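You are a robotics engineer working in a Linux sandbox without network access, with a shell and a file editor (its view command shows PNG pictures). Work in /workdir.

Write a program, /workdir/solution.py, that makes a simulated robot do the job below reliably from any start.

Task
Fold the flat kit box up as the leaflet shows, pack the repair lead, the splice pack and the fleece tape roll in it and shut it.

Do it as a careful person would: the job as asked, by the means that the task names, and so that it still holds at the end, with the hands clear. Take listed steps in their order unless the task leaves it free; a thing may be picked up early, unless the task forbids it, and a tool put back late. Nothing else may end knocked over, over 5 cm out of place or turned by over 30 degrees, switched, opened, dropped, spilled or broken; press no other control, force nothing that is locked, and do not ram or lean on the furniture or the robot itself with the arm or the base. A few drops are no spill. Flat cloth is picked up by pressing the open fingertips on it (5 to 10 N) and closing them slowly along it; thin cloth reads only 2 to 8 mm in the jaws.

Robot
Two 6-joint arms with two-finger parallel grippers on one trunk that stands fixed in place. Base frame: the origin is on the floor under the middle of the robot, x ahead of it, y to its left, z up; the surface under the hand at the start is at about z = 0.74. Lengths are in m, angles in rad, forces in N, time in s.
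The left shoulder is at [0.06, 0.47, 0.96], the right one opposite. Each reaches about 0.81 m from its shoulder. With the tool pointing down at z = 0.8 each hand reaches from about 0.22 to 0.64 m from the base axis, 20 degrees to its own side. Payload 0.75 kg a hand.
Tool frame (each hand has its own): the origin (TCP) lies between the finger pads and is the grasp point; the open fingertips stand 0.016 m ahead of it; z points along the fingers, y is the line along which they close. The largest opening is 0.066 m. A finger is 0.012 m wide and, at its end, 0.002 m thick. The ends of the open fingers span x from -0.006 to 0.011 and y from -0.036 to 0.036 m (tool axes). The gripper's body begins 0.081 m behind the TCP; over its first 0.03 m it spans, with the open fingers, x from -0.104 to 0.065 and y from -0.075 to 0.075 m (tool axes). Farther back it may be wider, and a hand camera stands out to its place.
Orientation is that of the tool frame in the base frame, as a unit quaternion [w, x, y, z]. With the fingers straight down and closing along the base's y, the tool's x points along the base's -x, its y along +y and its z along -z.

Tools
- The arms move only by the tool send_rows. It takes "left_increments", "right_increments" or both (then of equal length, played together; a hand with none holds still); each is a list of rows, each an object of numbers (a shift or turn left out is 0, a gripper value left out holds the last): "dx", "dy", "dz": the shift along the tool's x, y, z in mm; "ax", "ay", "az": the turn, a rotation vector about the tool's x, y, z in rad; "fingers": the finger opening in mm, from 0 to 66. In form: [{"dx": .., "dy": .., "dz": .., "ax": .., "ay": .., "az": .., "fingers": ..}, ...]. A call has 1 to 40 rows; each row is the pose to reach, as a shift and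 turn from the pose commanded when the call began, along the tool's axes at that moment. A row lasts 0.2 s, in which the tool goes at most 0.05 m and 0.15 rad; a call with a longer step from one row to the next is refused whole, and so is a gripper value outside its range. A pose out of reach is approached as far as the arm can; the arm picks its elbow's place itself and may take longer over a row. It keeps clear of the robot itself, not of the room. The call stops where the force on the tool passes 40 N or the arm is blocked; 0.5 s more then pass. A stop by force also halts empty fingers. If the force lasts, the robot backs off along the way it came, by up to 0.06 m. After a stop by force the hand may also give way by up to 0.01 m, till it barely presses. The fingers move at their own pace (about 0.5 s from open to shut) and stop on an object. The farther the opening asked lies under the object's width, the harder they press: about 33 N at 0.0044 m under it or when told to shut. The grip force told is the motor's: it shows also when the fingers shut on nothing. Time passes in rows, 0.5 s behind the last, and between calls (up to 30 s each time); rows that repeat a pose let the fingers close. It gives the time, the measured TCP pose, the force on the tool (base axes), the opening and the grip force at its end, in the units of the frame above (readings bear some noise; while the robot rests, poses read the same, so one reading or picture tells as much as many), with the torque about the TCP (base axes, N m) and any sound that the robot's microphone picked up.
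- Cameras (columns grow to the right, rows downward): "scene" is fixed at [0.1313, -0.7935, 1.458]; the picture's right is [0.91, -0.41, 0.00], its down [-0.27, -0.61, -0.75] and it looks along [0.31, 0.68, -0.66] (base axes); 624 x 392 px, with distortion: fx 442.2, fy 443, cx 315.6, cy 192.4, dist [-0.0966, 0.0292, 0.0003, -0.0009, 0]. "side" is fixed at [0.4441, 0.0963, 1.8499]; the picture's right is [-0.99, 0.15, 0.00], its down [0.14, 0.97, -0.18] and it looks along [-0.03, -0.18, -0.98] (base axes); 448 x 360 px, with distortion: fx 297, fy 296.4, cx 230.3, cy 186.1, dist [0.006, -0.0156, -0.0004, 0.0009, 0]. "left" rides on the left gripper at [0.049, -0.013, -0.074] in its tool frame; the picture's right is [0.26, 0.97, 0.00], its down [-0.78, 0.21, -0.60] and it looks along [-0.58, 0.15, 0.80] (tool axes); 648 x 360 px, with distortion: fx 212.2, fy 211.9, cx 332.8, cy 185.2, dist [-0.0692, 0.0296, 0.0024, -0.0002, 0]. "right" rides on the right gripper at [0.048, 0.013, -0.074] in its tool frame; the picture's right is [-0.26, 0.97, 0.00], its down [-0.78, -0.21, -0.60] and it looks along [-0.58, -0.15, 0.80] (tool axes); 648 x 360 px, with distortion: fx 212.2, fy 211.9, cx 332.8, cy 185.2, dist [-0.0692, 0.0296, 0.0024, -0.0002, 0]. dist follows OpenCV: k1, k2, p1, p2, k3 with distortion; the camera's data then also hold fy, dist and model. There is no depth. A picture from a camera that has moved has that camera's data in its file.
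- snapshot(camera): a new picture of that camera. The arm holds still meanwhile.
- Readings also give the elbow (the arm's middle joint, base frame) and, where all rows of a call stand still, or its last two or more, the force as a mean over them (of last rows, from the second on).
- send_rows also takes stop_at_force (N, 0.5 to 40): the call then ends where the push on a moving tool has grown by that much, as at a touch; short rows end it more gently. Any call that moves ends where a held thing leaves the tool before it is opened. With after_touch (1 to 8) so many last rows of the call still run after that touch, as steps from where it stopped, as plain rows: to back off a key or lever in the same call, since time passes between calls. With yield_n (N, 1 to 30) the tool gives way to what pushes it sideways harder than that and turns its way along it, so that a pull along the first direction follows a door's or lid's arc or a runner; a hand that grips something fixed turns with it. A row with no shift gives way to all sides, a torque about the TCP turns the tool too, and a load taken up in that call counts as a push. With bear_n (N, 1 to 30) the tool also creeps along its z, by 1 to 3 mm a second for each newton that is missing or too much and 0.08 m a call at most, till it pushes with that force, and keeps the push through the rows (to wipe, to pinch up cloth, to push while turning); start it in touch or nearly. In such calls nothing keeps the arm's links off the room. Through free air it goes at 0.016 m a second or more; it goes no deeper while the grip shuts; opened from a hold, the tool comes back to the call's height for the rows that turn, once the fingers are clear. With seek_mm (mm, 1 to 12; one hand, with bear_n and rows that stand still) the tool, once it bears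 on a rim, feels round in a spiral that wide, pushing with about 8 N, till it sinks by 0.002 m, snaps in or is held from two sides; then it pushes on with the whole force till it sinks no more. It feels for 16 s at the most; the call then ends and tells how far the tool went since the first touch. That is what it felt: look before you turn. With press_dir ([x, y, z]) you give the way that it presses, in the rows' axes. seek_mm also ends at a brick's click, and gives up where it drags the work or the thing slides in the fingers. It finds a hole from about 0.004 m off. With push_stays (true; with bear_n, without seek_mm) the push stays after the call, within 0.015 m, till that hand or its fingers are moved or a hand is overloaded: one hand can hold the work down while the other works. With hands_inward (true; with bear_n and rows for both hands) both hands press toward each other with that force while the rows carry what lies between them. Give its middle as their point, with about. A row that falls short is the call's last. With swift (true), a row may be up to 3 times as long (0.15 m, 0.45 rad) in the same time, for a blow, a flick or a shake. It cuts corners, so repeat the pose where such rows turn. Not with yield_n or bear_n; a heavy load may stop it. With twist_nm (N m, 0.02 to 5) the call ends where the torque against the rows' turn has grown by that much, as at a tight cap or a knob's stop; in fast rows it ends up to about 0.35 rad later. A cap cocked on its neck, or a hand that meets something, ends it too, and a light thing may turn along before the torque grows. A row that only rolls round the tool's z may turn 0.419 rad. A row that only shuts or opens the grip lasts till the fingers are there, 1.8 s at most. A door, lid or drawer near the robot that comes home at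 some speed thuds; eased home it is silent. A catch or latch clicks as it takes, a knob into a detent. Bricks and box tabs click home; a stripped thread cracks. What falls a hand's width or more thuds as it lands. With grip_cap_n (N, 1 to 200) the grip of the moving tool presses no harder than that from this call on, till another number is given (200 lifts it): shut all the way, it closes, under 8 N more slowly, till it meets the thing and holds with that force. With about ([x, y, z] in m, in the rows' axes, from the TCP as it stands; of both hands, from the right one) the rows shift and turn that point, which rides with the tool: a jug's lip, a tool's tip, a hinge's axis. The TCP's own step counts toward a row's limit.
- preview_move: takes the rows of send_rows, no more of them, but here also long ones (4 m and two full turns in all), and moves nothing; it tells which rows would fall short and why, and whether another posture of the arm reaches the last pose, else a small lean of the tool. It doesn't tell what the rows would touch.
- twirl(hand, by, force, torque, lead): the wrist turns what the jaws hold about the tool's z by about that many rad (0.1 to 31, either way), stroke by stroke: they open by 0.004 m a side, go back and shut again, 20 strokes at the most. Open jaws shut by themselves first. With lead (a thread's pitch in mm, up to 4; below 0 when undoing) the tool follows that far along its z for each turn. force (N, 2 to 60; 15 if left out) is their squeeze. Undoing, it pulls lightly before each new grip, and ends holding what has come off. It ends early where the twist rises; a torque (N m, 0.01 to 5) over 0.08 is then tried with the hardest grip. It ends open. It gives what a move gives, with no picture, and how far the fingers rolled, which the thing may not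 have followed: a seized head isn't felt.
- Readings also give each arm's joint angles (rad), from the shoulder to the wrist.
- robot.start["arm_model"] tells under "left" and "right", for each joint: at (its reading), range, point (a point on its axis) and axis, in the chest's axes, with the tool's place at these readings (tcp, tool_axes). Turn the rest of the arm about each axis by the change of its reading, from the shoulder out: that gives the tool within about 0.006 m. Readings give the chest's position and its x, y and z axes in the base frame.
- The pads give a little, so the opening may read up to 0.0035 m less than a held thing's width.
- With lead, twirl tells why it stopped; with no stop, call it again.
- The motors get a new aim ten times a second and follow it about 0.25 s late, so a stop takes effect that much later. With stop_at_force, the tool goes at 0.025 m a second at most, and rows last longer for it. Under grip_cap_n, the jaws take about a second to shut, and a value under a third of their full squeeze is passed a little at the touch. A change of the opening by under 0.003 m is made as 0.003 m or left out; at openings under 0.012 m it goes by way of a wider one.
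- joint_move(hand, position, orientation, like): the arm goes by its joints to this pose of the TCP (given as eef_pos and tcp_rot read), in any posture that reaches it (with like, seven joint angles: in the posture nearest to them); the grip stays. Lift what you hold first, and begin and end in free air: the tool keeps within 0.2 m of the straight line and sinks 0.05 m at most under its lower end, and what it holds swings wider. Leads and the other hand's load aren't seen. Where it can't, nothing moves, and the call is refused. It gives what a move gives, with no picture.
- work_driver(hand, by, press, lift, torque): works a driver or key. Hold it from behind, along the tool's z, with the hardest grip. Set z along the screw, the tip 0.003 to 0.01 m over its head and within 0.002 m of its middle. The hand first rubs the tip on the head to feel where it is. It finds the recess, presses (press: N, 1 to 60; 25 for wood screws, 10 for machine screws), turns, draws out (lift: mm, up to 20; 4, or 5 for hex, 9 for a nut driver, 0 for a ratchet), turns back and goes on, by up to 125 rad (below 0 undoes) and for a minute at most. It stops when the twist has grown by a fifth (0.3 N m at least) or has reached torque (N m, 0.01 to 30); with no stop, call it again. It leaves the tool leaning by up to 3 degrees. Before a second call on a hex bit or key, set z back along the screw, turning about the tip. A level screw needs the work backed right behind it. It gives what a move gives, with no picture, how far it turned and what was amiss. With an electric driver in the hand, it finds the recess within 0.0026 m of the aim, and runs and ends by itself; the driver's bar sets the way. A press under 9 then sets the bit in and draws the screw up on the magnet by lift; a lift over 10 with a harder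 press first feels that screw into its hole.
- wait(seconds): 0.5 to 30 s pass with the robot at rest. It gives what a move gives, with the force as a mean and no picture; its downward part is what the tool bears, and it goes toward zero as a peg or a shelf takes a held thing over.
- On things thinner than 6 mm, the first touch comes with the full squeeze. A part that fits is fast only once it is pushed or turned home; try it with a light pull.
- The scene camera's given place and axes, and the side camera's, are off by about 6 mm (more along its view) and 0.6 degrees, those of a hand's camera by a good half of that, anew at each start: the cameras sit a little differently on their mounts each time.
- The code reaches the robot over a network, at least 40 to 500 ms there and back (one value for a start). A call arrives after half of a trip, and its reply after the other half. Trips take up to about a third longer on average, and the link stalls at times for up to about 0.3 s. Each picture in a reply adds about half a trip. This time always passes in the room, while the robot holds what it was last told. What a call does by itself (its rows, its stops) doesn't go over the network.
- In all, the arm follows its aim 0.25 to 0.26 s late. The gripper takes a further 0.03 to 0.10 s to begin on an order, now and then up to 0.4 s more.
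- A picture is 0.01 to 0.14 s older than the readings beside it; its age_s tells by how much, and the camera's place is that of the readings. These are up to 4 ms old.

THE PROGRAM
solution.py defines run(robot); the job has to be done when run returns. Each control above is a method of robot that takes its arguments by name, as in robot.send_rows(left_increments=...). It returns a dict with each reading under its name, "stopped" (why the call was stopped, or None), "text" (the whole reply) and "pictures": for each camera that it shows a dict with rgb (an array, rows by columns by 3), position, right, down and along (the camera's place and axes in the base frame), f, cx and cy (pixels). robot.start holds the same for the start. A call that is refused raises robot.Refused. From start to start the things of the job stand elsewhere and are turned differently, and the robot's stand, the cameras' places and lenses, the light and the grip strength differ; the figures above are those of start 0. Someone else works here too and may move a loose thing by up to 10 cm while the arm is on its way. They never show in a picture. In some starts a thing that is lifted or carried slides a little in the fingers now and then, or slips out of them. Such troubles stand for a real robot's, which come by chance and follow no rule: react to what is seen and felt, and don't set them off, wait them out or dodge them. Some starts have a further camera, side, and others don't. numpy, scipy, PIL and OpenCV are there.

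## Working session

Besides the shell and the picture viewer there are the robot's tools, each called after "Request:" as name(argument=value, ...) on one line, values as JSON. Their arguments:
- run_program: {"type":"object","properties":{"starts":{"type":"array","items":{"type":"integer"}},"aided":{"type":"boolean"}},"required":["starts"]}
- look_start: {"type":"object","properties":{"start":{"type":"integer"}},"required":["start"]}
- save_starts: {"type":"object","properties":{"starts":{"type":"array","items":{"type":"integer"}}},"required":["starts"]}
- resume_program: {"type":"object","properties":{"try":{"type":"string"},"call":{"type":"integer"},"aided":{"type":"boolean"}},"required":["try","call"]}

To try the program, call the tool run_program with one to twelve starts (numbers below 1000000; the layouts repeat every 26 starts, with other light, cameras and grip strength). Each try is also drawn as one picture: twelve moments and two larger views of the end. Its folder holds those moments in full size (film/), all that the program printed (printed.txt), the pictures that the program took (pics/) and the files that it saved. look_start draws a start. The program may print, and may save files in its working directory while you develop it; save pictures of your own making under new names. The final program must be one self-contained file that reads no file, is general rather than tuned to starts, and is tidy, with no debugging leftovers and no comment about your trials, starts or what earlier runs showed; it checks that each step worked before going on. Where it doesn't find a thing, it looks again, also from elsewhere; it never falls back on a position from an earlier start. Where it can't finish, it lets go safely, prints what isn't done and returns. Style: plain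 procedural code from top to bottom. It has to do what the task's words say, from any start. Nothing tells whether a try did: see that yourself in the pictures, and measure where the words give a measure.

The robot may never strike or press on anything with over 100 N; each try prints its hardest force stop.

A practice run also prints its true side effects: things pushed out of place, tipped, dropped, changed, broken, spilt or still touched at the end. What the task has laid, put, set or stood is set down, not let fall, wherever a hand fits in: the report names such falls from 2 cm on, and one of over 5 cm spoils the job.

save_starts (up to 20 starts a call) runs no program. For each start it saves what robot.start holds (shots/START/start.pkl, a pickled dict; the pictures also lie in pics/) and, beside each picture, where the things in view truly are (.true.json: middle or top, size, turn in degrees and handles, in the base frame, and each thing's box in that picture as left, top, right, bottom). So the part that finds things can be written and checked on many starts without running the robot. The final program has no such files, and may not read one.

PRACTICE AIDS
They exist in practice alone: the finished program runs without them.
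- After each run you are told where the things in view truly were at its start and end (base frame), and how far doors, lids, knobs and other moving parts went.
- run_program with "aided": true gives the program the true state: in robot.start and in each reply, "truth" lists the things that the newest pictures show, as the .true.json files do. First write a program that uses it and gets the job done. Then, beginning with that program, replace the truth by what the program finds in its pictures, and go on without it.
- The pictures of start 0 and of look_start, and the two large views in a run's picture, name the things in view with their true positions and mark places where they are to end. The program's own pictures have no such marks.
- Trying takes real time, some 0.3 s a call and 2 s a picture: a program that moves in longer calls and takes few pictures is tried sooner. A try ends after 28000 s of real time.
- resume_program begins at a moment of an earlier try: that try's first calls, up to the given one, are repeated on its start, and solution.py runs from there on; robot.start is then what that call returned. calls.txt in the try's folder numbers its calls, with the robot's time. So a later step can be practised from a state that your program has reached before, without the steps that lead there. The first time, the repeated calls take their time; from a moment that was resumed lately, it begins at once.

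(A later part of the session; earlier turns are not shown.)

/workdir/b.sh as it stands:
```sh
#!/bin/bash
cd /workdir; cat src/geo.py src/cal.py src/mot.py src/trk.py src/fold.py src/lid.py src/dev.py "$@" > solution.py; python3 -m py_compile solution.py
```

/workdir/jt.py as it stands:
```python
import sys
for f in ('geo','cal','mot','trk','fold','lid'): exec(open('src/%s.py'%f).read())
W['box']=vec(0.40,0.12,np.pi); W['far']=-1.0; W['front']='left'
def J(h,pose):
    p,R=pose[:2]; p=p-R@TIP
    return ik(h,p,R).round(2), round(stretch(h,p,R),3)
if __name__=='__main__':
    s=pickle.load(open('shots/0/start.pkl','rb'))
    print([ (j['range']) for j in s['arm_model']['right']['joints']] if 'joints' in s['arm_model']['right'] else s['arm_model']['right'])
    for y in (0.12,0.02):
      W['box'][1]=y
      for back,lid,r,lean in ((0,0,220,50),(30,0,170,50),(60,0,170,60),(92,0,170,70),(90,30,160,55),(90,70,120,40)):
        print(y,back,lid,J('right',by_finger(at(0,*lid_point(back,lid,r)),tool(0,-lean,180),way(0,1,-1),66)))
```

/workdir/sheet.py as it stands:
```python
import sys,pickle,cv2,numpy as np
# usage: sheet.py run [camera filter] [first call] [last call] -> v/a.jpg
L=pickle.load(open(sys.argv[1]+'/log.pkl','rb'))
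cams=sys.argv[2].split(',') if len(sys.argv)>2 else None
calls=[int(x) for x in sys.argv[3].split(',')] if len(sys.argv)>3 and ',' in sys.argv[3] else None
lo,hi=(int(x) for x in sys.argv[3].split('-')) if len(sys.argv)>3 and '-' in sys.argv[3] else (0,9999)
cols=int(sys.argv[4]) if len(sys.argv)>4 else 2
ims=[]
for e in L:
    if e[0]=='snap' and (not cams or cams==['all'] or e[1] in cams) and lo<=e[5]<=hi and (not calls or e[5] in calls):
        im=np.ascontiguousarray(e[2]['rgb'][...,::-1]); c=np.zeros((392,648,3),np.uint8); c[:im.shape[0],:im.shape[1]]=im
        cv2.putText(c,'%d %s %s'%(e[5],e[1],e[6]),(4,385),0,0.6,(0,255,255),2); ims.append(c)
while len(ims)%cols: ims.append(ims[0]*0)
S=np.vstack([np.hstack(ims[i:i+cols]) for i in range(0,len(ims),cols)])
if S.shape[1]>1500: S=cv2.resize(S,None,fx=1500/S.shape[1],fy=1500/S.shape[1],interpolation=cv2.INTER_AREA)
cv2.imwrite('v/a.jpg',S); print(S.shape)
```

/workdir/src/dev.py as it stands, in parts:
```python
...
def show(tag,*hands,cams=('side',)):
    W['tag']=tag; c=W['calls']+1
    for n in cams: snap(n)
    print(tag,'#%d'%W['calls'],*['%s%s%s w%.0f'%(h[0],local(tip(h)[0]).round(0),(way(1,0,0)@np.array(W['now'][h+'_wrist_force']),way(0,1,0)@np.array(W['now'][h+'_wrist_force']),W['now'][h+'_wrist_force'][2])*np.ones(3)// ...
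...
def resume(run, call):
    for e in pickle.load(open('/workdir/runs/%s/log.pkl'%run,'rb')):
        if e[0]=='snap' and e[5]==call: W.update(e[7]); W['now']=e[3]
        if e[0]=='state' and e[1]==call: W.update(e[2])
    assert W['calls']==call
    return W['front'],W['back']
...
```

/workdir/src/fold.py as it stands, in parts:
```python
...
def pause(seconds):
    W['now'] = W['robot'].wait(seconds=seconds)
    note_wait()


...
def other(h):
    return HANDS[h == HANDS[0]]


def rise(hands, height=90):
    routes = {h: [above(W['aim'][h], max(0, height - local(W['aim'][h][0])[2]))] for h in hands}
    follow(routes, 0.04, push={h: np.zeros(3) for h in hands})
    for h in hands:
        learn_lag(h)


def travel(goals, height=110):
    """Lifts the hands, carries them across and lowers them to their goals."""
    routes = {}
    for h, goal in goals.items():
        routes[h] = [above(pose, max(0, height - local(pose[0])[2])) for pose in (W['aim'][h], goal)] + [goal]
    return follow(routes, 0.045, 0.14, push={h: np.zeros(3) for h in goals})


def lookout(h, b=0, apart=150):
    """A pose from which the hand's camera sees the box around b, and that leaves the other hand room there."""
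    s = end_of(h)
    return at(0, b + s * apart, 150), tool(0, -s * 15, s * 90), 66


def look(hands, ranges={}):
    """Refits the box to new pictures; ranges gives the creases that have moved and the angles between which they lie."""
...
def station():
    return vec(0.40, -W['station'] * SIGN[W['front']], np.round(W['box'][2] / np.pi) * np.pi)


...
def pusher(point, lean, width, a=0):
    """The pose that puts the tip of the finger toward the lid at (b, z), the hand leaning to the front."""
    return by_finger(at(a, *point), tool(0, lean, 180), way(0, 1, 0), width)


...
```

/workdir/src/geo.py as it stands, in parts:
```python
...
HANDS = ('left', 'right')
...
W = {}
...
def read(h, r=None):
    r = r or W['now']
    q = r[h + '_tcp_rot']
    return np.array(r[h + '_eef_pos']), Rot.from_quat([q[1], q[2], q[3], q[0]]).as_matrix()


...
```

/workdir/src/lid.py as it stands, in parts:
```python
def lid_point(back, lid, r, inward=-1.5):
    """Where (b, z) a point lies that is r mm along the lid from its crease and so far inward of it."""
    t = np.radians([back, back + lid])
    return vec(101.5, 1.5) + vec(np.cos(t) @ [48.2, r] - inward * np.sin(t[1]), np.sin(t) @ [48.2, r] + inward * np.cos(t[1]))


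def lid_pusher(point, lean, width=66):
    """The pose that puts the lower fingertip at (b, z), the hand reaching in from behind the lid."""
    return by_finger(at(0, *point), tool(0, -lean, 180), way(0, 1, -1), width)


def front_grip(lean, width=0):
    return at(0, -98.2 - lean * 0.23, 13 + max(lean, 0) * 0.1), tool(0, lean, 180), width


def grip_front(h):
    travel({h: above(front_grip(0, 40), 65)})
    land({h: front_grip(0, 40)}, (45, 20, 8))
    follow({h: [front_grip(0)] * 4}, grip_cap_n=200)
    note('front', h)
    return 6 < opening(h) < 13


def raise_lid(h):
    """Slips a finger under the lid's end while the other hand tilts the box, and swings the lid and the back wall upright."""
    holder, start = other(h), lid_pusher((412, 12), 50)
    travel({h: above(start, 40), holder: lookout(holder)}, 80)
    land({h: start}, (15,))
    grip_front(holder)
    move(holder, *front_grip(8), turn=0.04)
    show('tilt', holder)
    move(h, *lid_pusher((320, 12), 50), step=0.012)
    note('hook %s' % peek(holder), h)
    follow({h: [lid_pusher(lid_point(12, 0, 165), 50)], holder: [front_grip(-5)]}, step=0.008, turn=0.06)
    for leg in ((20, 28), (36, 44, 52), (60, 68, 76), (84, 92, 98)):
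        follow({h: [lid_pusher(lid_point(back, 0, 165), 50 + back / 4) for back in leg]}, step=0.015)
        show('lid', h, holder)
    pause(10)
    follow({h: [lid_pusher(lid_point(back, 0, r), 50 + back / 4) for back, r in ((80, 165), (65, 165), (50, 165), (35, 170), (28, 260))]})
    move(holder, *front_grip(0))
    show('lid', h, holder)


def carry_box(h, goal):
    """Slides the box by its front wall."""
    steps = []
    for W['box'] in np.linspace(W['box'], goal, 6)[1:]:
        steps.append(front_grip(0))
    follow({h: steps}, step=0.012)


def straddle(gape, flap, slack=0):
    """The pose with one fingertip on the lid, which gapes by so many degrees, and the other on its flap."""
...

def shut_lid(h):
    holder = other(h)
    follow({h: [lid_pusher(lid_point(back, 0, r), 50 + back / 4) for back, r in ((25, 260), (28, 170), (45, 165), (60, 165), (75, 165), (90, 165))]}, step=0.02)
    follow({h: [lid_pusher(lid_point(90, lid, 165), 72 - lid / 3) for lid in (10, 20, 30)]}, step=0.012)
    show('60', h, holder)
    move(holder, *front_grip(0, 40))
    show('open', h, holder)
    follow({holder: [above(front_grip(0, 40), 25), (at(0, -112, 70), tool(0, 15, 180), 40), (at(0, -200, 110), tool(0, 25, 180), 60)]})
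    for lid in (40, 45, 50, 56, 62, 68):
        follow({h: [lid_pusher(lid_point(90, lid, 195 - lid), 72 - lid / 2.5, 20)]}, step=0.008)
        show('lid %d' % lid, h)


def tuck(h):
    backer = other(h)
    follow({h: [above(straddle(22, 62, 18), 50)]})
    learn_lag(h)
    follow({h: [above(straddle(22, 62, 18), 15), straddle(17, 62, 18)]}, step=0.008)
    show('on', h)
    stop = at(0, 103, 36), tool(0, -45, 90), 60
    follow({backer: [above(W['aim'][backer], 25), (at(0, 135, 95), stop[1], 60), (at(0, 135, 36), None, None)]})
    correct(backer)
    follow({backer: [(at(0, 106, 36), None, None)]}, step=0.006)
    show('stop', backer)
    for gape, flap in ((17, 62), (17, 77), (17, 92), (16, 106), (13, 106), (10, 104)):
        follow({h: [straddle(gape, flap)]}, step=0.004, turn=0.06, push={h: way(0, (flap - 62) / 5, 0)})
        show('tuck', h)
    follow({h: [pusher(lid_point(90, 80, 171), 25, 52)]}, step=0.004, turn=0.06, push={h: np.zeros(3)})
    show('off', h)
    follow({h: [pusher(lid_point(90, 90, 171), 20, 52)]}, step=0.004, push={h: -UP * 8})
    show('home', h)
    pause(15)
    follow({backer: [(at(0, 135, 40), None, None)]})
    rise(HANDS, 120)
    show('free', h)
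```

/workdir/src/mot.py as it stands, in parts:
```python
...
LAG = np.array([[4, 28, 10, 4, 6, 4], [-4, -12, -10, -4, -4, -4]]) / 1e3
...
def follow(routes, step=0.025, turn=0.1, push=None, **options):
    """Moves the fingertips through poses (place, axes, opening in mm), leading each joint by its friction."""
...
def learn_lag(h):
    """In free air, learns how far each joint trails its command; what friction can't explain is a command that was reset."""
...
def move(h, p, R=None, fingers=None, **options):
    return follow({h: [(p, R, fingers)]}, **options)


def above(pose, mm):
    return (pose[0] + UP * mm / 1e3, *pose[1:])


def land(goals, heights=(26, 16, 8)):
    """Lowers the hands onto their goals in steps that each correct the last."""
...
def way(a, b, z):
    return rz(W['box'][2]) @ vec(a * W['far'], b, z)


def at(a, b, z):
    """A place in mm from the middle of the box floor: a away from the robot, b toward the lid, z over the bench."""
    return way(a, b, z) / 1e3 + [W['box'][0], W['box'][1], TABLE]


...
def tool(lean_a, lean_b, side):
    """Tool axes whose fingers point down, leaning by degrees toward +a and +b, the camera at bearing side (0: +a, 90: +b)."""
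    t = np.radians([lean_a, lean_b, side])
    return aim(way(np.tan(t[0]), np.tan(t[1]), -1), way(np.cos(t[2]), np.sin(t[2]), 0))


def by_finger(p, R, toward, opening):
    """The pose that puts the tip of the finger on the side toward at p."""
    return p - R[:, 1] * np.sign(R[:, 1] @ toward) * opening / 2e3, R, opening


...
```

Request:
resume_program(try="048_start0", call=593, aided=true)

```text
start 0: the program ran to its end; ended at 1149 s after 60 calls; force stops 5, the hardest at 42 N; side effects: kit box lid is still touched; picture: runs/049_start0/film.png
truly, at the start (base frame, m): flat kit box middle [0.423, -0.054, 0.741], turned -179.0 degrees; repair lead middle [0.415, 0.324, 0.75], turned -129.0 degrees; flat kit box inside top [0.423, -0.056, 0.743], turned -179.0 degrees; splice pack middle [0.558, 0.316, 0.751], turned 127.0 degrees; fleece tape roll middle [0.518, -0.493, 0.749], turned 78.0 degrees; flat kit box inner wall middle [0.42, 0.126, 0.741], turned to 0.0 degrees (shut 90.0, open 0.0); flat kit box wall top middle [0.42, 0.099, 0.741], turned to -0.0 degrees (shut 90.0, open 0.0); flat kit box front wall middle [0.421, 0.072, 0.741], turned to -0.0 degrees (shut 90.0, open 0.0); flat kit box right front ear middle [0.295, 0.071, 0.741], turned to -0.0 degrees (shut 90.0, open 0.0); flat kit box left front ear middle [0.546, 0.076, 0.741], turned to -0.0 degrees (shut 90.0, open 0.0); flat kit box right back ear middle [0.3, -0.182, 0.741], turned to 0.0 degrees (shut 90.0, open 0.0); flat kit box right side middle [0.297, -0.057, 0.741], turned to 0.0 degrees (shut 90.0, open 0.0); flat kit box back wall middle [0.426, -0.18, 0.741], turned to -0.0 degrees (shut 90.0, open 0.0); flat kit box right lid wing middle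 [0.312, -0.306, 0.741], turned to 0.0 degrees (shut 90.0, open 0.0); flat kit box left side middle [0.549, -0.052, 0.741], turned to 0.0 degrees (shut 90.0, open 0.0); flat kit box lid middle [0.428, -0.3, 0.741], turned to 0.0 degrees (shut 90.0, open 0.0)
truly, at the end (base frame, m): flat kit box middle [0.391, -0.067, 0.741], turned -172.0 degrees; repair lead middle [0.415, 0.324, 0.75], turned -129.0 degrees; splice pack middle [0.558, 0.316, 0.751], turned 127.0 degrees; fleece tape roll middle [0.518, -0.493, 0.749], turned 78.0 degrees; flat kit box lid flap middle [0.385, -0.027, 0.913], turned to 79.8 degrees (shut 90.0, open 0.0); flat kit box lid middle [0.397, -0.111, 0.856], turned to 58.5 degrees (shut 90.0, open 0.0); flat kit box wall top middle [0.377, 0.03, 0.79], turned to 80.9 degrees (shut 90.0, open 0.0); flat kit box left lid wing middle [0.489, -0.083, 0.845], turned to 97.4 degrees (shut 90.0, open 0.0); flat kit box right lid wing middle [0.299, -0.109, 0.845], turned to 89.2 degrees (shut 90.0, open 0.0); flat kit box front wall middle [0.377, 0.033, 0.766], turned to 89.5 degrees (shut 90.0, open 0.0); flat kit box inner wall middle [0.378, 0.026, 0.767], turned to 98.2 degrees (shut 90.0, open 0.0); flat kit box left side middle [0.491, -0.054, 0.766], turned to 91.5 degrees (shut 90.0, open 0.0); flat kit box right side middle [0.291, -0.081, 0.766], turned to 90.6 degrees (shut 90.0, open 0.0); flat kit box back wall middle [0.406, -0.174, 0.765], turned to 76.8 degrees (shut 90.0, open 0.0); flat kit box left back ear middle [0.478, -0.155, 0.765], turned to 89.1 degrees (shut 90.0, open 0.0); flat kit box right back ear middle [0.331, -0.175, 0.765], turned to 88.9 degrees (shut 90.0, open 0.0)
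truly, parts that move: flat kit box inner wall turns from 90 (shut) to 0 (open) degrees: 0 at the start, 0 to 100.7 on the way, 98.2 at the end; flat kit box wall top turns from 90 (shut) to 0 (open) degrees: -0 at the start, -0 to 81.2 on the way, 80.9 at the end; flat kit box front wall turns from 90 (shut) to 0 (open) degrees: -0 at the start, -0 to 90.2 on the way, 89.5 at the end; flat kit box right front ear turns from 90 (shut) to 0 (open) degrees: -0 at the start, -0 to -0 on the way, -0 at the end; flat kit box left front ear turns from 90 (shut) to 0 (open) degrees: -0 at the start, -0 to -0 on the way, -0 at the end; flat kit box right back ear turns from 90 (shut) to 0 (open) degrees: 0 at the start, 0 to 110.4 on the way, 88.9 at the end; flat kit box right side turns from 90 (shut) to 0 (open) degrees: 0 at the start, 0 to 90.6 on the way, 90.6 at the end; flat kit box back wall turns from 90 (shut) to 0 (open) degrees: -0 at the start, -2.7 to 90.5 on the way, 76.8 at the end
99 lid=64 top=80 |398 73 741 179 t0
  call 619 stopped in row 2 (right hand): force at 40 N 
lid 62 #620 r[ 11. -30. 192.][ 5. -7.  0.] w39 Fbe=87 Flw=97 Nbe=87 Nlw=87 Ns=89 bw=63 flap=64 fw=90 in=99 lid=60 top=80 |399 75 741 179 t0
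  call 621 stopped in row 11 (right hand): force at 40 N 
lid 68 #622 r[ 11. -38. 192.][ 10. -10.   2.] w30 Fbe=92 Flw=100 Fs=91 Nlw=89 Ns=90 bw=65 flap=64 fw=90 in=98 lid=60 top=81 |399 77 741 179 t0
end #624 Fbe=92 Flw=100 Fs=91 Nlw=89 Ns=90 bw=65 flap=64 fw=90 in=98 lid=60 top=81 |399 76 741 179 t0
  NEAR 4 call 625
  resync [-37.   5.   0.  -8.  13.   0.] #625 w58.3 g0 F40
  NEAR 3 call 626
on #627 l[ -3. -73. 102.][10.  3. 12.] w61 Flw=97 Fs=91 Nbe=89 Nlw=89 Ns=90 bw=70 flap=145 fw=90 in=98 lid=58 top=81 |406 54 741 -180 t0
  NEAR 8 call 628
  call 628 stopped in row 16 (right hand): force at 42 N 
  call 629 stopped in row 14 (right hand): force at 40 N 
stop #630 r[  6.  60. 186.][-2.  0. -1.] w60 Fbe=92 Flw=98 Fs=91 Nlw=90 Ns=90 bw=73 flap=80 fw=90 in=98 lid=58 top=81 |390 -46 741 -176 t0
tuck #632 l[-11. -57. 106.][-12. -11.  -2.] w44 Fbe=91 Flw=98 Fs=91 Nlw=90 Ns=90 bw=73 flap=80 fw=90 in=98 lid=58 top=81 |390 -46 741 -176 t0
tuck #634 l[-12. -58.  96.][13. 11. -4.] w41 Fbe=90 Flw=98 Fs=91 Nlw=90 Ns=90 bw=73 flap=80 fw=90 in=98 lid=58 top=81 |390 -46 741 -176 t0
tuck #636 l[-14. -52.  96.][11.  9. -5.] w38 Fbe=90 Flw=98 Fs=91 Nlw=90 Ns=90 bw=73 flap=80 fw=90 in=98 lid=58 top=81 |390 -46 741 -176 t0
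tuck #638 l[-13. -46. 103.][2. 2. 4.] w32 Fbe=89 Flw=98 Fs=91 Nlw=90 Ns=90 bw=73 flap=80 fw=90 in=98 lid=58 top=81 |390 -46 741 -176 t0
tuck #640 l[-12. -48.  94.][2. 2. 4.] w32 Fbe=89 Flw=98 Fs=91 Nlw=90 Ns=90 bw=73 flap=80 fw=90 in=98 lid=58 top=81 |390 -46 741 -176 t0
tuck #642 l[-12. -50.  84.][3. 2. 4.] w32 Fbe=89 Flw=97 Fs=91 Nlw=90 Ns=90 bw=73 flap=80 fw=90 in=98 lid=58 top=81 |390 -46 741 -176 t0
off #644 l[-11. -66.  75.][-7. -6. -5.] w52 Fbe=89 Flw=97 Fs=91 Nlw=90 Ns=90 bw=73 flap=80 fw=90 in=98 lid=58 top=81 |390 -46 741 -176 t0
home #646 l[-14. -70.  46.][-11. -11.   3.] w52 Fbe=89 Flw=97 Fs=91 Nlw=90 Ns=90 bw=73 flap=80 fw=90 in=98 lid=58 top=81 |390 -46 741 -176 t0
  call 648 stopped in row 5 (right hand): force at 41 N 
  resync [15.  0.  0.  7.  0.  0.] #649 w51.8 g0 F8
free #650 l[-12. -68. 129.][-3. -1. -8.] w52 Fbe=90 Flw=99 Fs=92 Nlw=89 Ns=91 bw=76 flap=80 fw=90 in=98 lid=59 top=81 |391 -67 741 -172 t0
end #653 Fbe=89 Flw=97 Fs=92 Nlw=89 Ns=91 bw=77 flap=80 fw=90 in=98 lid=58 top=81 |391 -67 741 -172 t0
```

```bash
cd /workdir; head -22 runs/049_start0/printed.txt | cut -c1-200; python3 sheet.py runs/049_start0 all 606-624 3
```

```text
  resync [  0. -21.   0.   2.   0.   0.] #596 w40.3 g0 F9
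fit #597 q0.63 393 134 181.0 d8 4 -0.0 ba 35/35
  front #603 w8.1 g32 F6
60 #607 r[  5.  10. 218.][-12.  11.   1.] w66 l[   1. -102.   11.][-7. -8.  5.] w8 Fbe=90 Flw=97 Fs=89 Nlw=92 Ns=90 bw=90 flap=63 fw=90 in=100 lid=28 top=81 |394 21 742 180 t0
open #609 r[  5.   9. 218.][-8.  8.  1.] w66 l[  -1. -101.    9.][-9. -9.  4.] w40 Fbe=90 Flw=97 Fs=89 Nlw=92 Ns=90 bw=90 flap=63 fw=90 in=99 lid=27 top=80 |394 25 741 180 t0
lid 40 #612 r[  6.  -4. 205.][-9.  7. 18.] w52 Fbe=89 Flw=97 Nbe=89 Nlw=92 Ns=90 bw=84 flap=102 fw=90 in=99 lid=26 top=80 |394 68 741 179 t0
lid 45 #614 r[  7. -11. 195.][-11.  11.  19.] w30 Fbe=95 Flw=97 Fs=89 Nbe=93 Nlw=92 bw=56 flap=68 fw=90 in=99 lid=65 top=80 |395 69 741 179 t0
lid 50 #616 r[ 10. -18. 195.][-14.  14.  24.] w29 Fbe=103 Flw=97 Nbe=101 Nlw=89 Ns=89 bw=57 flap=65 fw=90 in=99 lid=65 top=80 |397 71 741 179 t0
lid 56 #618 r[ 10. -24. 192.][-16.  18.  30.] w29 Fbe=110 Flw=97 Nbe=110 Nlw=88 Ns=88 bw=60 flap=64 fw=90 in=99 lid=64 top=80 |398 73 741 179 t0
  call 619 stopped in row 2 (right hand): force at 40 N 
lid 62 #620 r[ 11. -30. 192.][ 5. -7.  0.] w39 Fbe=87 Flw=97 Nbe=87 Nlw=87 Ns=89 bw=63 flap=64 fw=90 in=99 lid=60 top=80 |399 75 741 179 t0
  call 621 stopped in row 11 (right hand): force at 40 N 
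lid 68 #622 r[ 11. -38. 192.][ 10. -10.   2.] w30 Fbe=92 Flw=100 Fs=91 Nlw=89 Ns=90 bw=65 flap=64 fw=90 in=98 lid=60 top=81 |399 77 741 179 t0
end #624 Fbe=92 Flw=100 Fs=91 Nlw=89 Ns=90 bw=65 flap=64 fw=90 in=98 lid=60 top=81 |399 76 741 179 t0
  NEAR 4 call 625
  resync [-37.   5.   0.  -8.  13.   0.] #625 w58.3 g0 F40
  NEAR 3 call 626
on #627 l[ -3. -73. 102.][10.  3. 12.] w61 Flw=97 Fs=91 Nbe=89 Nlw=89 Ns=90 bw=70 flap=145 fw=90 in=98 lid=58 top=81 |406 54 741 -180 t0
  NEAR 8 call 628
  call 628 stopped in row 16 (right hand): force at 42 N 
  call 629 stopped in row 14 (right hand): force at 40 N 
stop #630 r[  6.  60. 186.][-2.  0. -1.] w60 Fbe=92 Flw=98 Fs=91 Nlw=90 Ns=90 bw=73 flap=80 fw=90 in=98 lid=58 top=81 |390 -46 741 -176 t0
(1210, 1500, 3)
```

View /workdir/v/a.jpg

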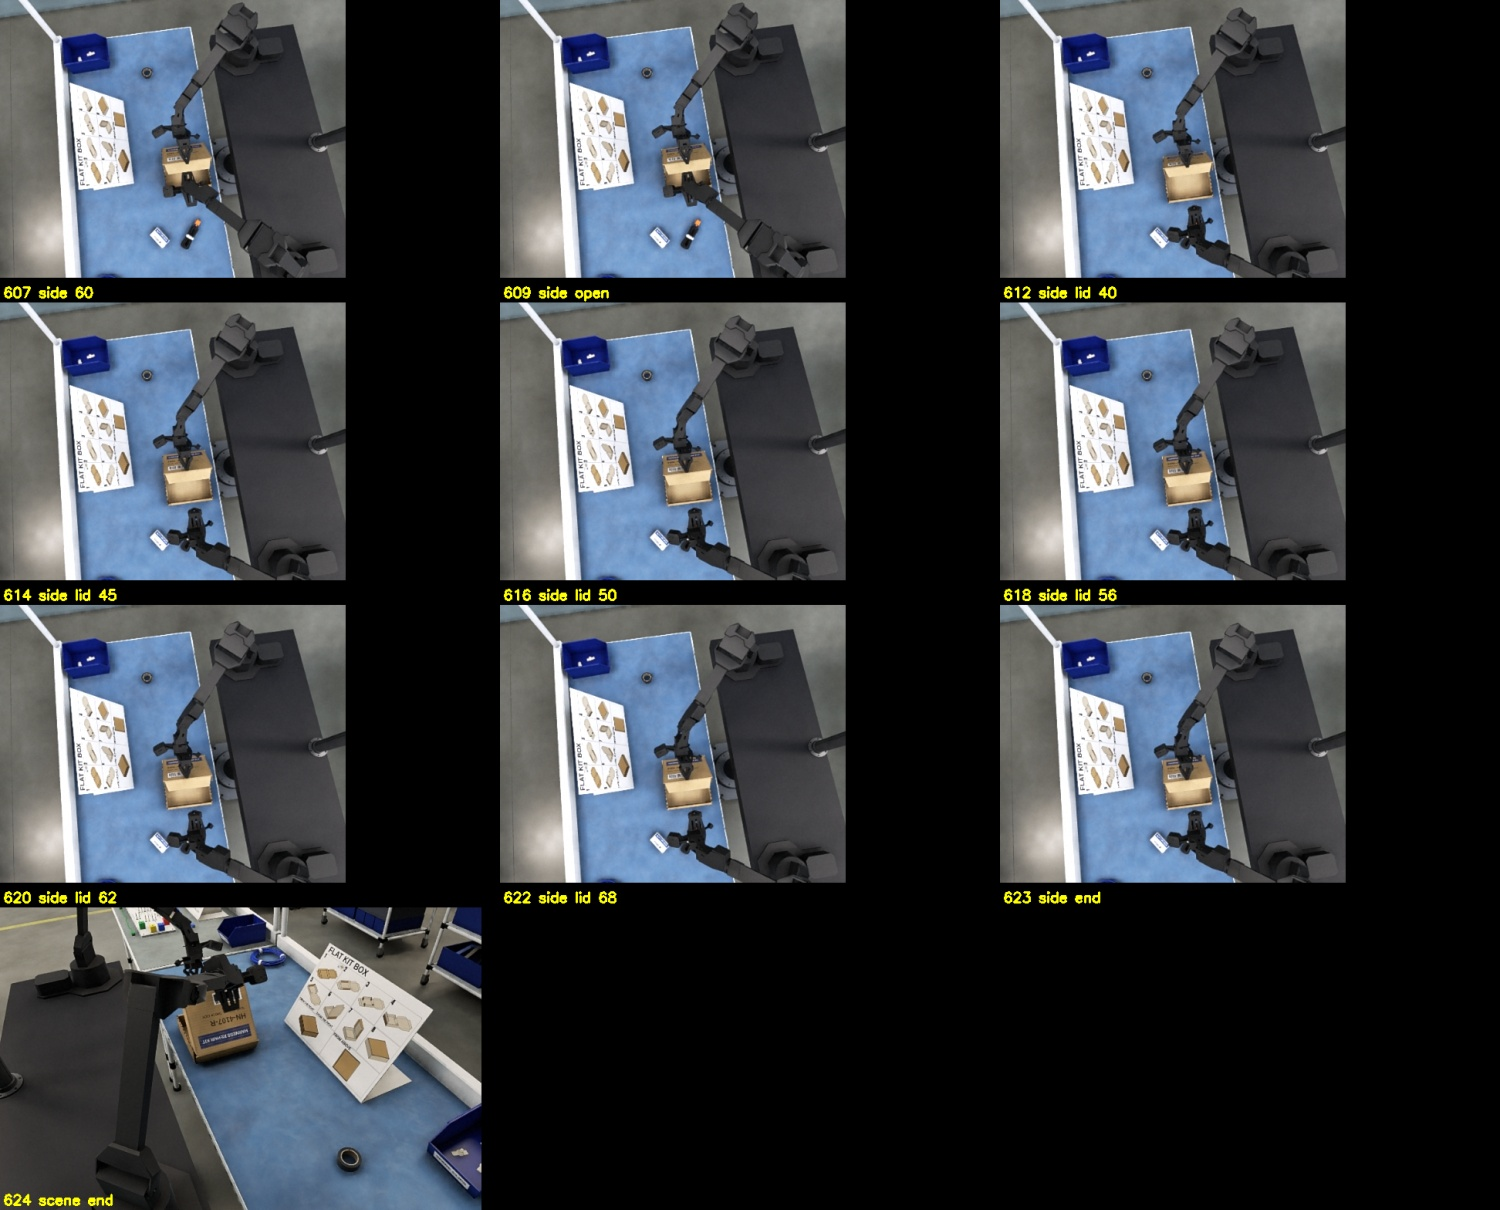

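```bash
cd /workdir
python3 - <<'EOF'
s=open('src/lid.py').read()
a=s.index('def lid_pusher'); b=s.index('def front_grip')
s=s[:a]+'''def lid_pusher(point, lean):
    """The pose that puts both fingertips at (b, z), the hand reaching in from behind the lid."""
    return at(0, *point), tool(0, -lean, 90), 50


'''+s[b:]
a=s.index('def raise_lid'); b=s.index('def carry_box')
s=s[:a]+'''def raise_lid(h):
    """Slips the fingers under the lid's end while the other hand tilts the box, and swings the lid and the back wall upright."""
    holder, start = other(h), lid_pusher((400, 22), 45)
    travel({h: above(start, 40), holder: lookout(holder)}, 80)
    land({h: start}, (15,))
    grip_front(holder)
    move(holder, *front_grip(13), turn=0.04)
    move(h, *lid_pusher((305, 24), 45), step=0.012)
    show('under', h, holder)
    follow({h: [lid_pusher(lid_point(18, 0, 165), 60)], holder: [front_grip(0)]}, step=0.008, turn=0.04)
    for leg in ((26, 34, 42, 50), (60, 70, 80, 90, 98)):
        follow({h: [lid_pusher(lid_point(back, 0, 160), 70) for back in leg]}, step=0.015)
        show('lid', h, holder)
    pause(10)
    follow({h: [lid_pusher(lid_point(back, 0, r), 70) for back, r in ((80, 160), (65, 160), (50, 160), (35, 160), (25, 165), (25, 260))]})
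    show('lid', h, holder)


'''+s[b:]
a=s.index('def shut_lid'); b=s.index('def tuck')
s=s[:a]+'''def backstop(z, lean, width):
    """The pose that puts the outer fingertip against the front wall."""
    return by_finger(at(0, -104, z), tool(0, lean, 180), way(0, -1, 0), width)


def shut_lid(h):
    holder = other(h)
    follow({h: [lid_pusher(lid_point(back, 0, r), 70) for back, r in ((25, 260), (25, 165), (45, 160), (60, 160), (75, 155), (90, 150))]}, step=0.02)
    follow({h: [lid_pusher(lid_point(90, lid, 150), 70 - lid / 3) for lid in (10, 20, 30)]}, step=0.012)
    show('60', h, holder)
    follow({holder: [backstop(13, 0, 16), backstop(25, 0, 24), backstop(42, 0, 24), backstop(42, 25, 24), backstop(42, 48, 24), backstop(42, 48, 0)]}, step=0.008)
    show('stop', h, holder)
    for lid in (38, 44, 50, 56, 62, 68):
        follow({h: [lid_pusher(lid_point(90, lid, 180 - lid), 70 - lid / 2.7)]}, step=0.008)
        show('lid %d' % lid, h)


'''+s[b:]
s=s.replace("    follow({h: [above(straddle(22, 62, 18), 50)]})\n","    follow({h: [pusher((-170, 60), 40, 0), pusher((-165, 140), 20, 40), above(straddle(22, 62, 18), 40)]})\n")
open('src/lid.py','w').write(s)
EOF
cat > src/e27.py <<'EOF'
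def main():
    F,L=resume('044_start0',565); W['station']=0.02
    W['lag']={h:LAG.copy() for h in HANDS}
    raise_lid(L)
    move(L,at(0,420,190)); learn_lag(L)
    move(F,*front_grip(0,40)); rise([F]); look([F],{'back':(20,70)}); grip_front(F)
    carry_box(F,station())
    shut_lid(L)
    show('end',cams=('side','scene'))
EOF
./b.sh src/e27.py; cat > /tmp/j.py <<'EOF'
exec(open('jt.py').read().split("if __name__")[0])
for y in (0.12,0.02):
  W['box'][1]=y
  for back,lid,r,lean in ((0,0,250,45),(18,0,165,60),(25,0,260,70),(60,0,160,70),(92,0,160,70),(90,30,150,60),(90,68,112,45)):
    print(y,back,lid,J('right',lid_pusher(lid_point(back,lid,r),lean)))
EOF
python3 /tmp/j.py
```

```text
0.12 0 0 (array([ 0.12,  0.62,  2.11,  1.28,  0.82, -2.57]), np.float64(0.348))
0.12 18 0 (array([ 0.29,  0.57,  2.08,  1.54,  0.98, -2.56]), np.float64(0.357))
0.12 25 0 (array([ 0.02,  0.45,  2.15,  1.4 ,  1.26, -2.57]), np.float64(0.34))
0.12 60 0 (array([ 0.49,  0.41,  1.95,  1.66,  0.98, -2.3 ]), np.float64(0.387))
0.12 92 0 (array([ 0.71,  0.51,  1.65,  1.65,  0.8 , -2.06]), np.float64(0.454))
0.12 90 30 (array([ 0.84,  0.68,  1.32,  1.26,  0.66, -1.61]), np.float64(0.513))
0.12 90 68 (array([ 0.91,  0.93,  1.  ,  0.74,  0.69, -1.11]), np.float64(0.558))
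0.02 0 0 (array([-0.17,  0.62,  2.1 ,  1.05,  0.93, -2.62]), np.float64(0.351))
0.02 18 0 (array([ 0.  ,  0.54,  2.14,  1.32,  1.11, -2.62]), np.float64(0.343))
0.02 25 0 (array([-0.27,  0.47,  2.1 ,  1.16,  1.42, -2.58]), np.float64(0.353))
0.02 60 0 (array([ 0.24,  0.33,  2.1 ,  1.51,  1.16, -2.37]), np.float64(0.352))
0.02 92 0 (array([ 0.52,  0.36,  1.91,  1.62,  0.96, -2.19]), np.float64(0.396))
0.02 90 30 (array([ 0.68,  0.47,  1.69,  1.41,  0.75, -1.91]), np.float64(0.444))
0.02 90 68 (array([ 0.79,  0.67,  1.49,  1.03,  0.62, -1.54]), np.float64(0.483))
```

Request:
resume_program(try="044_start0", call=565, aided=true)

```text
start 0: the program ran to its end; ended at 1064 s after 50 calls; force stops 0; side effects: kit box lid is still touched; picture: runs/050_start0/film.png
truly, at the start (base frame, m): flat kit box middle [0.423, -0.054, 0.741], turned -179.0 degrees; repair lead middle [0.415, 0.324, 0.75], turned -129.0 degrees; flat kit box inside top [0.423, -0.056, 0.743], turned -179.0 degrees; splice pack middle [0.558, 0.316, 0.751], turned 127.0 degrees; fleece tape roll middle [0.518, -0.493, 0.749], turned 78.0 degrees; flat kit box inner wall middle [0.42, 0.126, 0.741], turned to 0.0 degrees (shut 90.0, open 0.0); flat kit box wall top middle [0.42, 0.099, 0.741], turned to -0.0 degrees (shut 90.0, open 0.0); flat kit box front wall middle [0.421, 0.072, 0.741], turned to -0.0 degrees (shut 90.0, open 0.0); flat kit box right front ear middle [0.295, 0.071, 0.741], turned to -0.0 degrees (shut 90.0, open 0.0); flat kit box left front ear middle [0.546, 0.076, 0.741], turned to -0.0 degrees (shut 90.0, open 0.0); flat kit box right back ear middle [0.3, -0.182, 0.741], turned to 0.0 degrees (shut 90.0, open 0.0); flat kit box right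 side middle [0.297, -0.057, 0.741], turned to 0.0 degrees (shut 90.0, open 0.0); flat kit box back wall middle [0.426, -0.18, 0.741], turned to -0.0 degrees (shut 90.0, open 0.0); flat kit box right lid wing middle [0.312, -0.306, 0.741], turned to 0.0 degrees (shut 90.0, open 0.0); flat kit box left side middle [0.549, -0.052, 0.741], turned to 0.0 degrees (shut 90.0, open 0.0); flat kit box lid middle [0.428, -0.3, 0.741], turned to 0.0 degrees (shut 90.0, open 0.0)
truly, at the end (base frame, m): flat kit box middle [0.394, 0.016, 0.741], turned 179.0 degrees; repair lead middle [0.415, 0.324, 0.75], turned -129.0 degrees; flat kit box inside top [0.394, 0.015, 0.743], turned 179.0 degrees; splice pack middle [0.558, 0.316, 0.751], turned 127.0 degrees; fleece tape roll middle [0.518, -0.493, 0.749], turned 78.0 degrees; flat kit box wall top middle [0.395, 0.115, 0.79], turned to 82.5 degrees (shut 90.0, open 0.0); flat kit box lid middle [0.394, 0.007, 0.819], turned to 71.7 degrees (shut 90.0, open 0.0); flat kit box front wall middle [0.395, 0.118, 0.766], turned to 89.4 degrees (shut 90.0, open 0.0); flat kit box inner wall middle [0.395, 0.111, 0.767], turned to 96.5 degrees (shut 90.0, open 0.0); flat kit box lid flap middle [0.395, 0.113, 0.834], turned to 63.4 degrees (shut 90.0, open 0.0); flat kit box left lid wing middle [0.489, 0.015, 0.802], turned to 97.3 degrees (shut 90.0, open 0.0); flat kit box right lid wing middle [0.298, 0.017, 0.802], turned to 92.0 degrees (shut 90.0, open 0.0); flat kit box back wall middle [0.393, -0.085, 0.766], turned to 90.5 degrees (shut 90.0, open 0.0); flat kit box left side middle [0.496, 0.015, 0.766], turned to 88.9 degrees (shut 90.0, open 0.0); flat kit box right side middle [0.293, 0.017, 0.766], turned to 89.5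 degrees (shut 90.0, open 0.0); flat kit box left back ear middle [0.468, -0.083, 0.766], turned to 90.0 degrees (shut 90.0, open 0.0)
truly, parts that move: flat kit box inner wall turns from 90 (shut) to 0 (open) degrees: 0 at the start, 0 to 99.9 on the way, 96.5 at the end; flat kit box wall top turns from 90 (shut) to 0 (open) degrees: -0 at the start, -0 to 82.6 on the way, 82.5 at the end; flat kit box front wall turns from 90 (shut) to 0 (open) degrees: -0 at the start, -0 to 90 on the way, 89.4 at the end; flat kit box right front ear turns from 90 (shut) to 0 (open) degrees: -0 at the start, -0 to -0 on the way, -0 at the end; flat kit box left front ear turns from 90 (shut) to 0 (open) degrees: -0 at the start, -0 to -0 on the way, -0 at the end; flat kit box right back ear turns from 90 (shut) to 0 (open) degrees: 0 at the start, 0 to 90 on the way, 89.3 at the end; flat kit box right side turns from 90 (shut) to 0 (open) degrees: 0 at the start, 0 to 90.4 on the way, 89.5 at the end; flat kit box back wall turns from 90 (shut) to 0 (open) degrees: -0 at the start, -2.8 to 90.5 on the way, 90.5 at the end
  resync [  0. -23.   0.   3.   0.   0.] #570 w39.7 g0 F6
  front #574 w8.4 g33 F11
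under #577 r[  2. 310.  22.][-9.  4.  6.] w50 l[  1. -99.  21.][ 9.  4. -8.] w8 Fbe=83 Flw=97 Fs=89 Nbe=83 Nlw=92 Ns=90 bw=-3 flap=64 in=100 lid=-2 top=81 |389 136 773 -180 t13
lid #580 r[  3. 242. 157.][ 0.  2. -9.] w50 l[  -2. -100.   12.][-10.  -9.   3.] w8 Fbe=84 Flw=97 Fs=89 Nbe=85 Nlw=92 Ns=90 bw=36 flap=64 in=99 lid=15 top=82 |386 135 744 -179 t2
lid #582 r[  5.  80. 199.][-10.  11.   2.] w50 l[ -2. -99.  12.][-8. -6.  5.] w8 Fbe=90 Flw=97 Fs=89 Nbe=90 Nlw=92 Ns=90 bw=89 flap=64 in=99 lid=11 top=82 |386 135 743 -179 t1
lid #585 r[  1. 386. 133.][ 9. -2. -8.] w50 l[ -1. -98.  12.][-2. -3.  4.] w8 Fbe=84 Flw=97 Fs=89 Nbe=85 Nlw=92 Ns=90 bw=38 flap=63 in=99 top=82 |387 135 741 -179 t0
fit #589 q0.61 394 138 181.0 d7 3 -0.0 ba 37/38
  front #595 w8.4 g33 F9
60 #599 r[  4.  34. 174.][-11.   8.   2.] w50 l[ -2. -99.  11.][-7. -8.  4.] w8 Fbe=90 Flw=97 Fs=89 Nlw=92 Ns=90 bw=90 flap=63 fw=90 in=99 lid=29 top=82 |393 18 741 -179 t0
stop #601 r[  5.  33. 173.][-7.  6.  3.] w50 l[  -0. -104.   42.][2. 1. 2.] w0 Fbe=90 Flw=97 Fs=89 Nlw=92 Ns=90 bw=90 flap=63 fw=90 in=96 lid=30 top=83 |394 17 742 179 t0
lid 38 #603 r[  4.  21. 158.][-9.  9.  3.] w50 Fbe=90 Flw=97 Fs=89 Nlw=92 Ns=90 bw=90 flap=63 fw=89 in=96 lid=38 top=82 |394 17 741 179 t0
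lid 44 #605 r[  4.  14. 143.][-10.   9.   3.] w50 Fbe=90 Flw=97 Fs=89 Nlw=92 Ns=90 bw=90 flap=63 fw=89 in=96 lid=44 top=82 |394 17 741 179 t0
lid 50 #607 r[  3.   9. 129.][-10.   9.   4.] w50 Fbe=90 Flw=97 Fs=89 Nlw=92 Ns=90 bw=90 flap=63 fw=89 in=96 lid=51 top=82 |394 17 741 179 t0
lid 56 #609 r[  4.   6. 115.][-10.   9.   4.] w50 Fbe=90 Flw=97 Fs=89 Nlw=92 Ns=90 bw=90 flap=63 fw=89 in=96 lid=58 top=82 |394 17 741 179 t0
lid 62 #611 r[  4.   4. 101.][-10.   9.   4.] w50 Fbe=90 Flw=97 Fs=89 Nlw=92 Ns=90 bw=90 flap=63 fw=89 in=96 lid=64 top=82 |394 17 741 179 t0
lid 68 #613 r[ 4.  3. 88.][-10.   9.   4.] w50 Fbe=90 Flw=97 Fs=89 Nlw=92 Ns=90 bw=90 flap=63 fw=89 in=96 lid=72 top=82 |394 16 741 179 t0
end #615 Fbe=90 Flw=97 Fs=89 Nlw=92 Ns=90 bw=90 flap=63 fw=89 in=96 lid=72 top=82 |394 16 741 179 t0
```

```bash
cd /workdir
cat > src/e28.py <<'EOF'
def main():
    F,L=resume('050_start0',613); W['station']=0.02
    tuck(F)
    pause(20)
    show('end',cams=('side','scene'))
EOF
sed -i 's/above(straddle(22, 62, 18), 15), straddle(17, 62, 18)\]/above(straddle(22, 62, 18), 15), straddle(16, 62, 18)]/; s/((17, 62), (17, 77), (17, 92), (16, 106)/((16, 62), (16, 77), (16, 92), (16, 106)/' src/lid.py; ./b.sh src/e28.py
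```

```text
(no output)
```

Request:
resume_program(try="050_start0", call=613, aided=true)

```text
start 0: the program ran to its end; ended at 1135 s after 29 calls; force stops 0; side effects: none; picture: runs/051_start0/film.png
truly, at the start (base frame, m): flat kit box middle [0.423, -0.054, 0.741], turned -179.0 degrees; repair lead middle [0.415, 0.324, 0.75], turned -129.0 degrees; flat kit box inside top [0.423, -0.056, 0.743], turned -179.0 degrees; splice pack middle [0.558, 0.316, 0.751], turned 127.0 degrees; fleece tape roll middle [0.518, -0.493, 0.749], turned 78.0 degrees; flat kit box inner wall middle [0.42, 0.126, 0.741], turned to 0.0 degrees (shut 90.0, open 0.0); flat kit box wall top middle [0.42, 0.099, 0.741], turned to -0.0 degrees (shut 90.0, open 0.0); flat kit box front wall middle [0.421, 0.072, 0.741], turned to -0.0 degrees (shut 90.0, open 0.0); flat kit box right front ear middle [0.295, 0.071, 0.741], turned to -0.0 degrees (shut 90.0, open 0.0); flat kit box left front ear middle [0.546, 0.076, 0.741], turned to -0.0 degrees (shut 90.0, open 0.0); flat kit box right back ear middle [0.3, -0.182, 0.741], turned to 0.0 degrees (shut 90.0, open 0.0); flat kit box right side middle [0.297, -0.057, 0.741], turned to 0.0 degrees (shut 90.0, open 0.0); flat kit box back wall middle [0.426, -0.18, 0.741], turned to -0.0 degrees (shut 90.0, open 0.0); flat kit box right lid wing middle [0.312, -0.306, 0.741], turned to 0.0 degrees (shut 90.0, open 0.0); flat kit box left side middle [0.549, -0.052, 0.741], turned to 0.0 degrees (shut 90.0, open 0.0); flat kit box lid middle [0.428, -0.3, 0.741], turned to 0.0 degrees (shut 90.0, open 0.0)
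truly, at the end (base frame, m): flat kit box middle [0.39, 0.017, 0.741], turned 179.0 degrees; repair lead middle [0.415, 0.324, 0.75], turned -129.0 degrees; flat kit box inside top [0.39, 0.015, 0.743], turned 179.0 degrees; splice pack middle [0.558, 0.316, 0.751], turned 127.0 degrees; fleece tape roll middle [0.518, -0.493, 0.749], turned 78.0 degrees; flat kit box wall top middle [0.391, 0.116, 0.79], turned to 82.6 degrees (shut 90.0, open 0.0); flat kit box inner wall middle [0.391, 0.112, 0.767], turned to 96.5 degrees (shut 90.0, open 0.0); flat kit box back wall middle [0.388, -0.086, 0.766], turned to 87.5 degrees (shut 90.0, open 0.0); flat kit box lid flap middle [0.391, 0.107, 0.763], turned to 85.3 degrees (shut 90.0, open 0.0); flat kit box left back ear middle [0.463, -0.082, 0.766], turned to 89.4 degrees (shut 90.0, open 0.0); flat kit box lid middle [0.39, 0.01, 0.786], turned to 94.4 degrees (shut 90.0, open 0.0); flat kit box right back ear middle [0.314, -0.08, 0.766], turned to 89.4 degrees (shut 90.0, open 0.0); flat kit box left lid wing middle [0.485, 0.011, 0.767], turned to 96.7 degrees (shut 90.0, open 0.0); flat kit box left side middle [0.491, 0.016, 0.766], turned to 89.6 degrees (shut 90.0, open 0.0); flat kit box right lid wing middle [0.293, 0.014, 0.767], turned to 92.0 degrees (shut 90.0, open 0.0); flat kit box right side middle [0.288, 0.018, 0.766], turned to 89.6 degrees (shut 90.0, open 0.0)
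truly, parts that move: flat kit box inner wall turns from 90 (shut) to 0 (open) degrees: 0 at the start, 0 to 99.9 on the way, 96.5 at the end; flat kit box wall top turns from 90 (shut) to 0 (open) degrees: -0 at the start, -0 to 82.6 on the way, 82.6 at the end; flat kit box front wall turns from 90 (shut) to 0 (open) degrees: -0 at the start, -0 to -0 on the way, -0 at the end; flat kit box right front ear turns from 90 (shut) to 0 (open) degrees: -0 at the start, -0 to -0 on the way, -0 at the end; flat kit box left front ear turns from 90 (shut) to 0 (open) degrees: -0 at the start, -0 to -0 on the way, -0 at the end; flat kit box right back ear turns from 90 (shut) to 0 (open) degrees: 0 at the start, 0 to 90 on the way, 89.4 at the end; flat kit box right side turns from 90 (shut) to 0 (open) degrees: 0 at the start, 0 to 90.4 on the way, 89.6 at the end; flat kit box back wall turns from 90 (shut) to 0 (open) degrees: -0 at the start, -2.8 to 90.5 on the way, 87.5 at the end
on #616 l[  1. -91.  88.][3. 3. 6.] w62 Fbe=90 Flw=97 Fs=89 Nbe=90 Nlw=92 Ns=90 bw=90 flap=63 in=96 lid=74 top=82 |394 16 741 179 t0
stop #619 r[  5. 111.  33.][-8.  7.  4.] w59 Fbe=90 Flw=97 Fs=89 Nbe=90 Nlw=92 Ns=90 bw=90 flap=63 in=96 lid=74 top=82 |394 17 741 179 t0
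tuck #621 l[  1. -82.  91.][-13. -13.   2.] w44 Fbe=90 Flw=97 Fs=89 Nbe=90 Nlw=92 Ns=90 bw=90 flap=63 in=96 lid=74 top=82 |394 18 741 180 t0
tuck #623 l[  2. -79.  92.][14. 10. -5.] w41 Fbe=90 Flw=97 Fs=89 Nbe=90 Nlw=92 Ns=89 bw=89 flap=73 in=96 lid=75 top=83 |395 16 741 179 t0
tuck #625 l[  1. -74.  93.][6. 2. 1.] w35 Fbe=89 Flw=97 Fs=89 Nbe=89 Nlw=92 Ns=89 bw=88 flap=92 in=96 lid=75 top=83 |395 17 741 179 t0
tuck #627 l[ -1. -70.  91.][ 4. -1.  5.] w32 Fbe=89 Flw=97 Fs=89 Nbe=89 Nlw=92 Ns=89 bw=86 flap=106 in=96 lid=78 top=83 |391 17 741 179 t0
tuck #629 l[ -2. -71.  81.][ 3. -2.  4.] w32 Fbe=89 Flw=97 Fs=89 Nbe=89 Nlw=92 Ns=89 bw=86 flap=108 in=96 lid=81 top=83 |391 17 741 179 t0
tuck #631 l[ -2. -73.  72.][3. 0. 5.] w32 Fbe=89 Flw=97 Fs=89 Nbe=89 Nlw=92 Ns=89 bw=86 flap=106 in=96 lid=83 top=83 |390 17 741 179 t0
off #633 l[ -0. -88.  72.][-10.  -9.   0.] w52 Fbe=89 Flw=97 Fs=89 Nbe=89 Nlw=92 Ns=89 bw=86 flap=90 in=96 lid=84 top=83 |390 17 741 179 t0
home #635 l[ -2. -93.  37.][-13. -10.   6.] w52 Fbe=90 Flw=97 Fs=90 Nbe=89 Nlw=92 Ns=90 bw=88 flap=85 in=96 lid=94 top=83 |389 17 741 179 t0
free #639 l[ -0. -92. 123.][ -3.  -2. -10.] w52 Fbe=89 Flw=97 Fs=90 Nbe=89 Nlw=92 Ns=90 bw=88 flap=85 in=96 lid=94 top=83 |390 17 741 179 t0
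end #642 Fbe=89 Flw=97 Fs=90 Nbe=89 Nlw=92 Ns=90 bw=88 flap=85 in=96 lid=94 top=83 |390 17 741 179 t0
```

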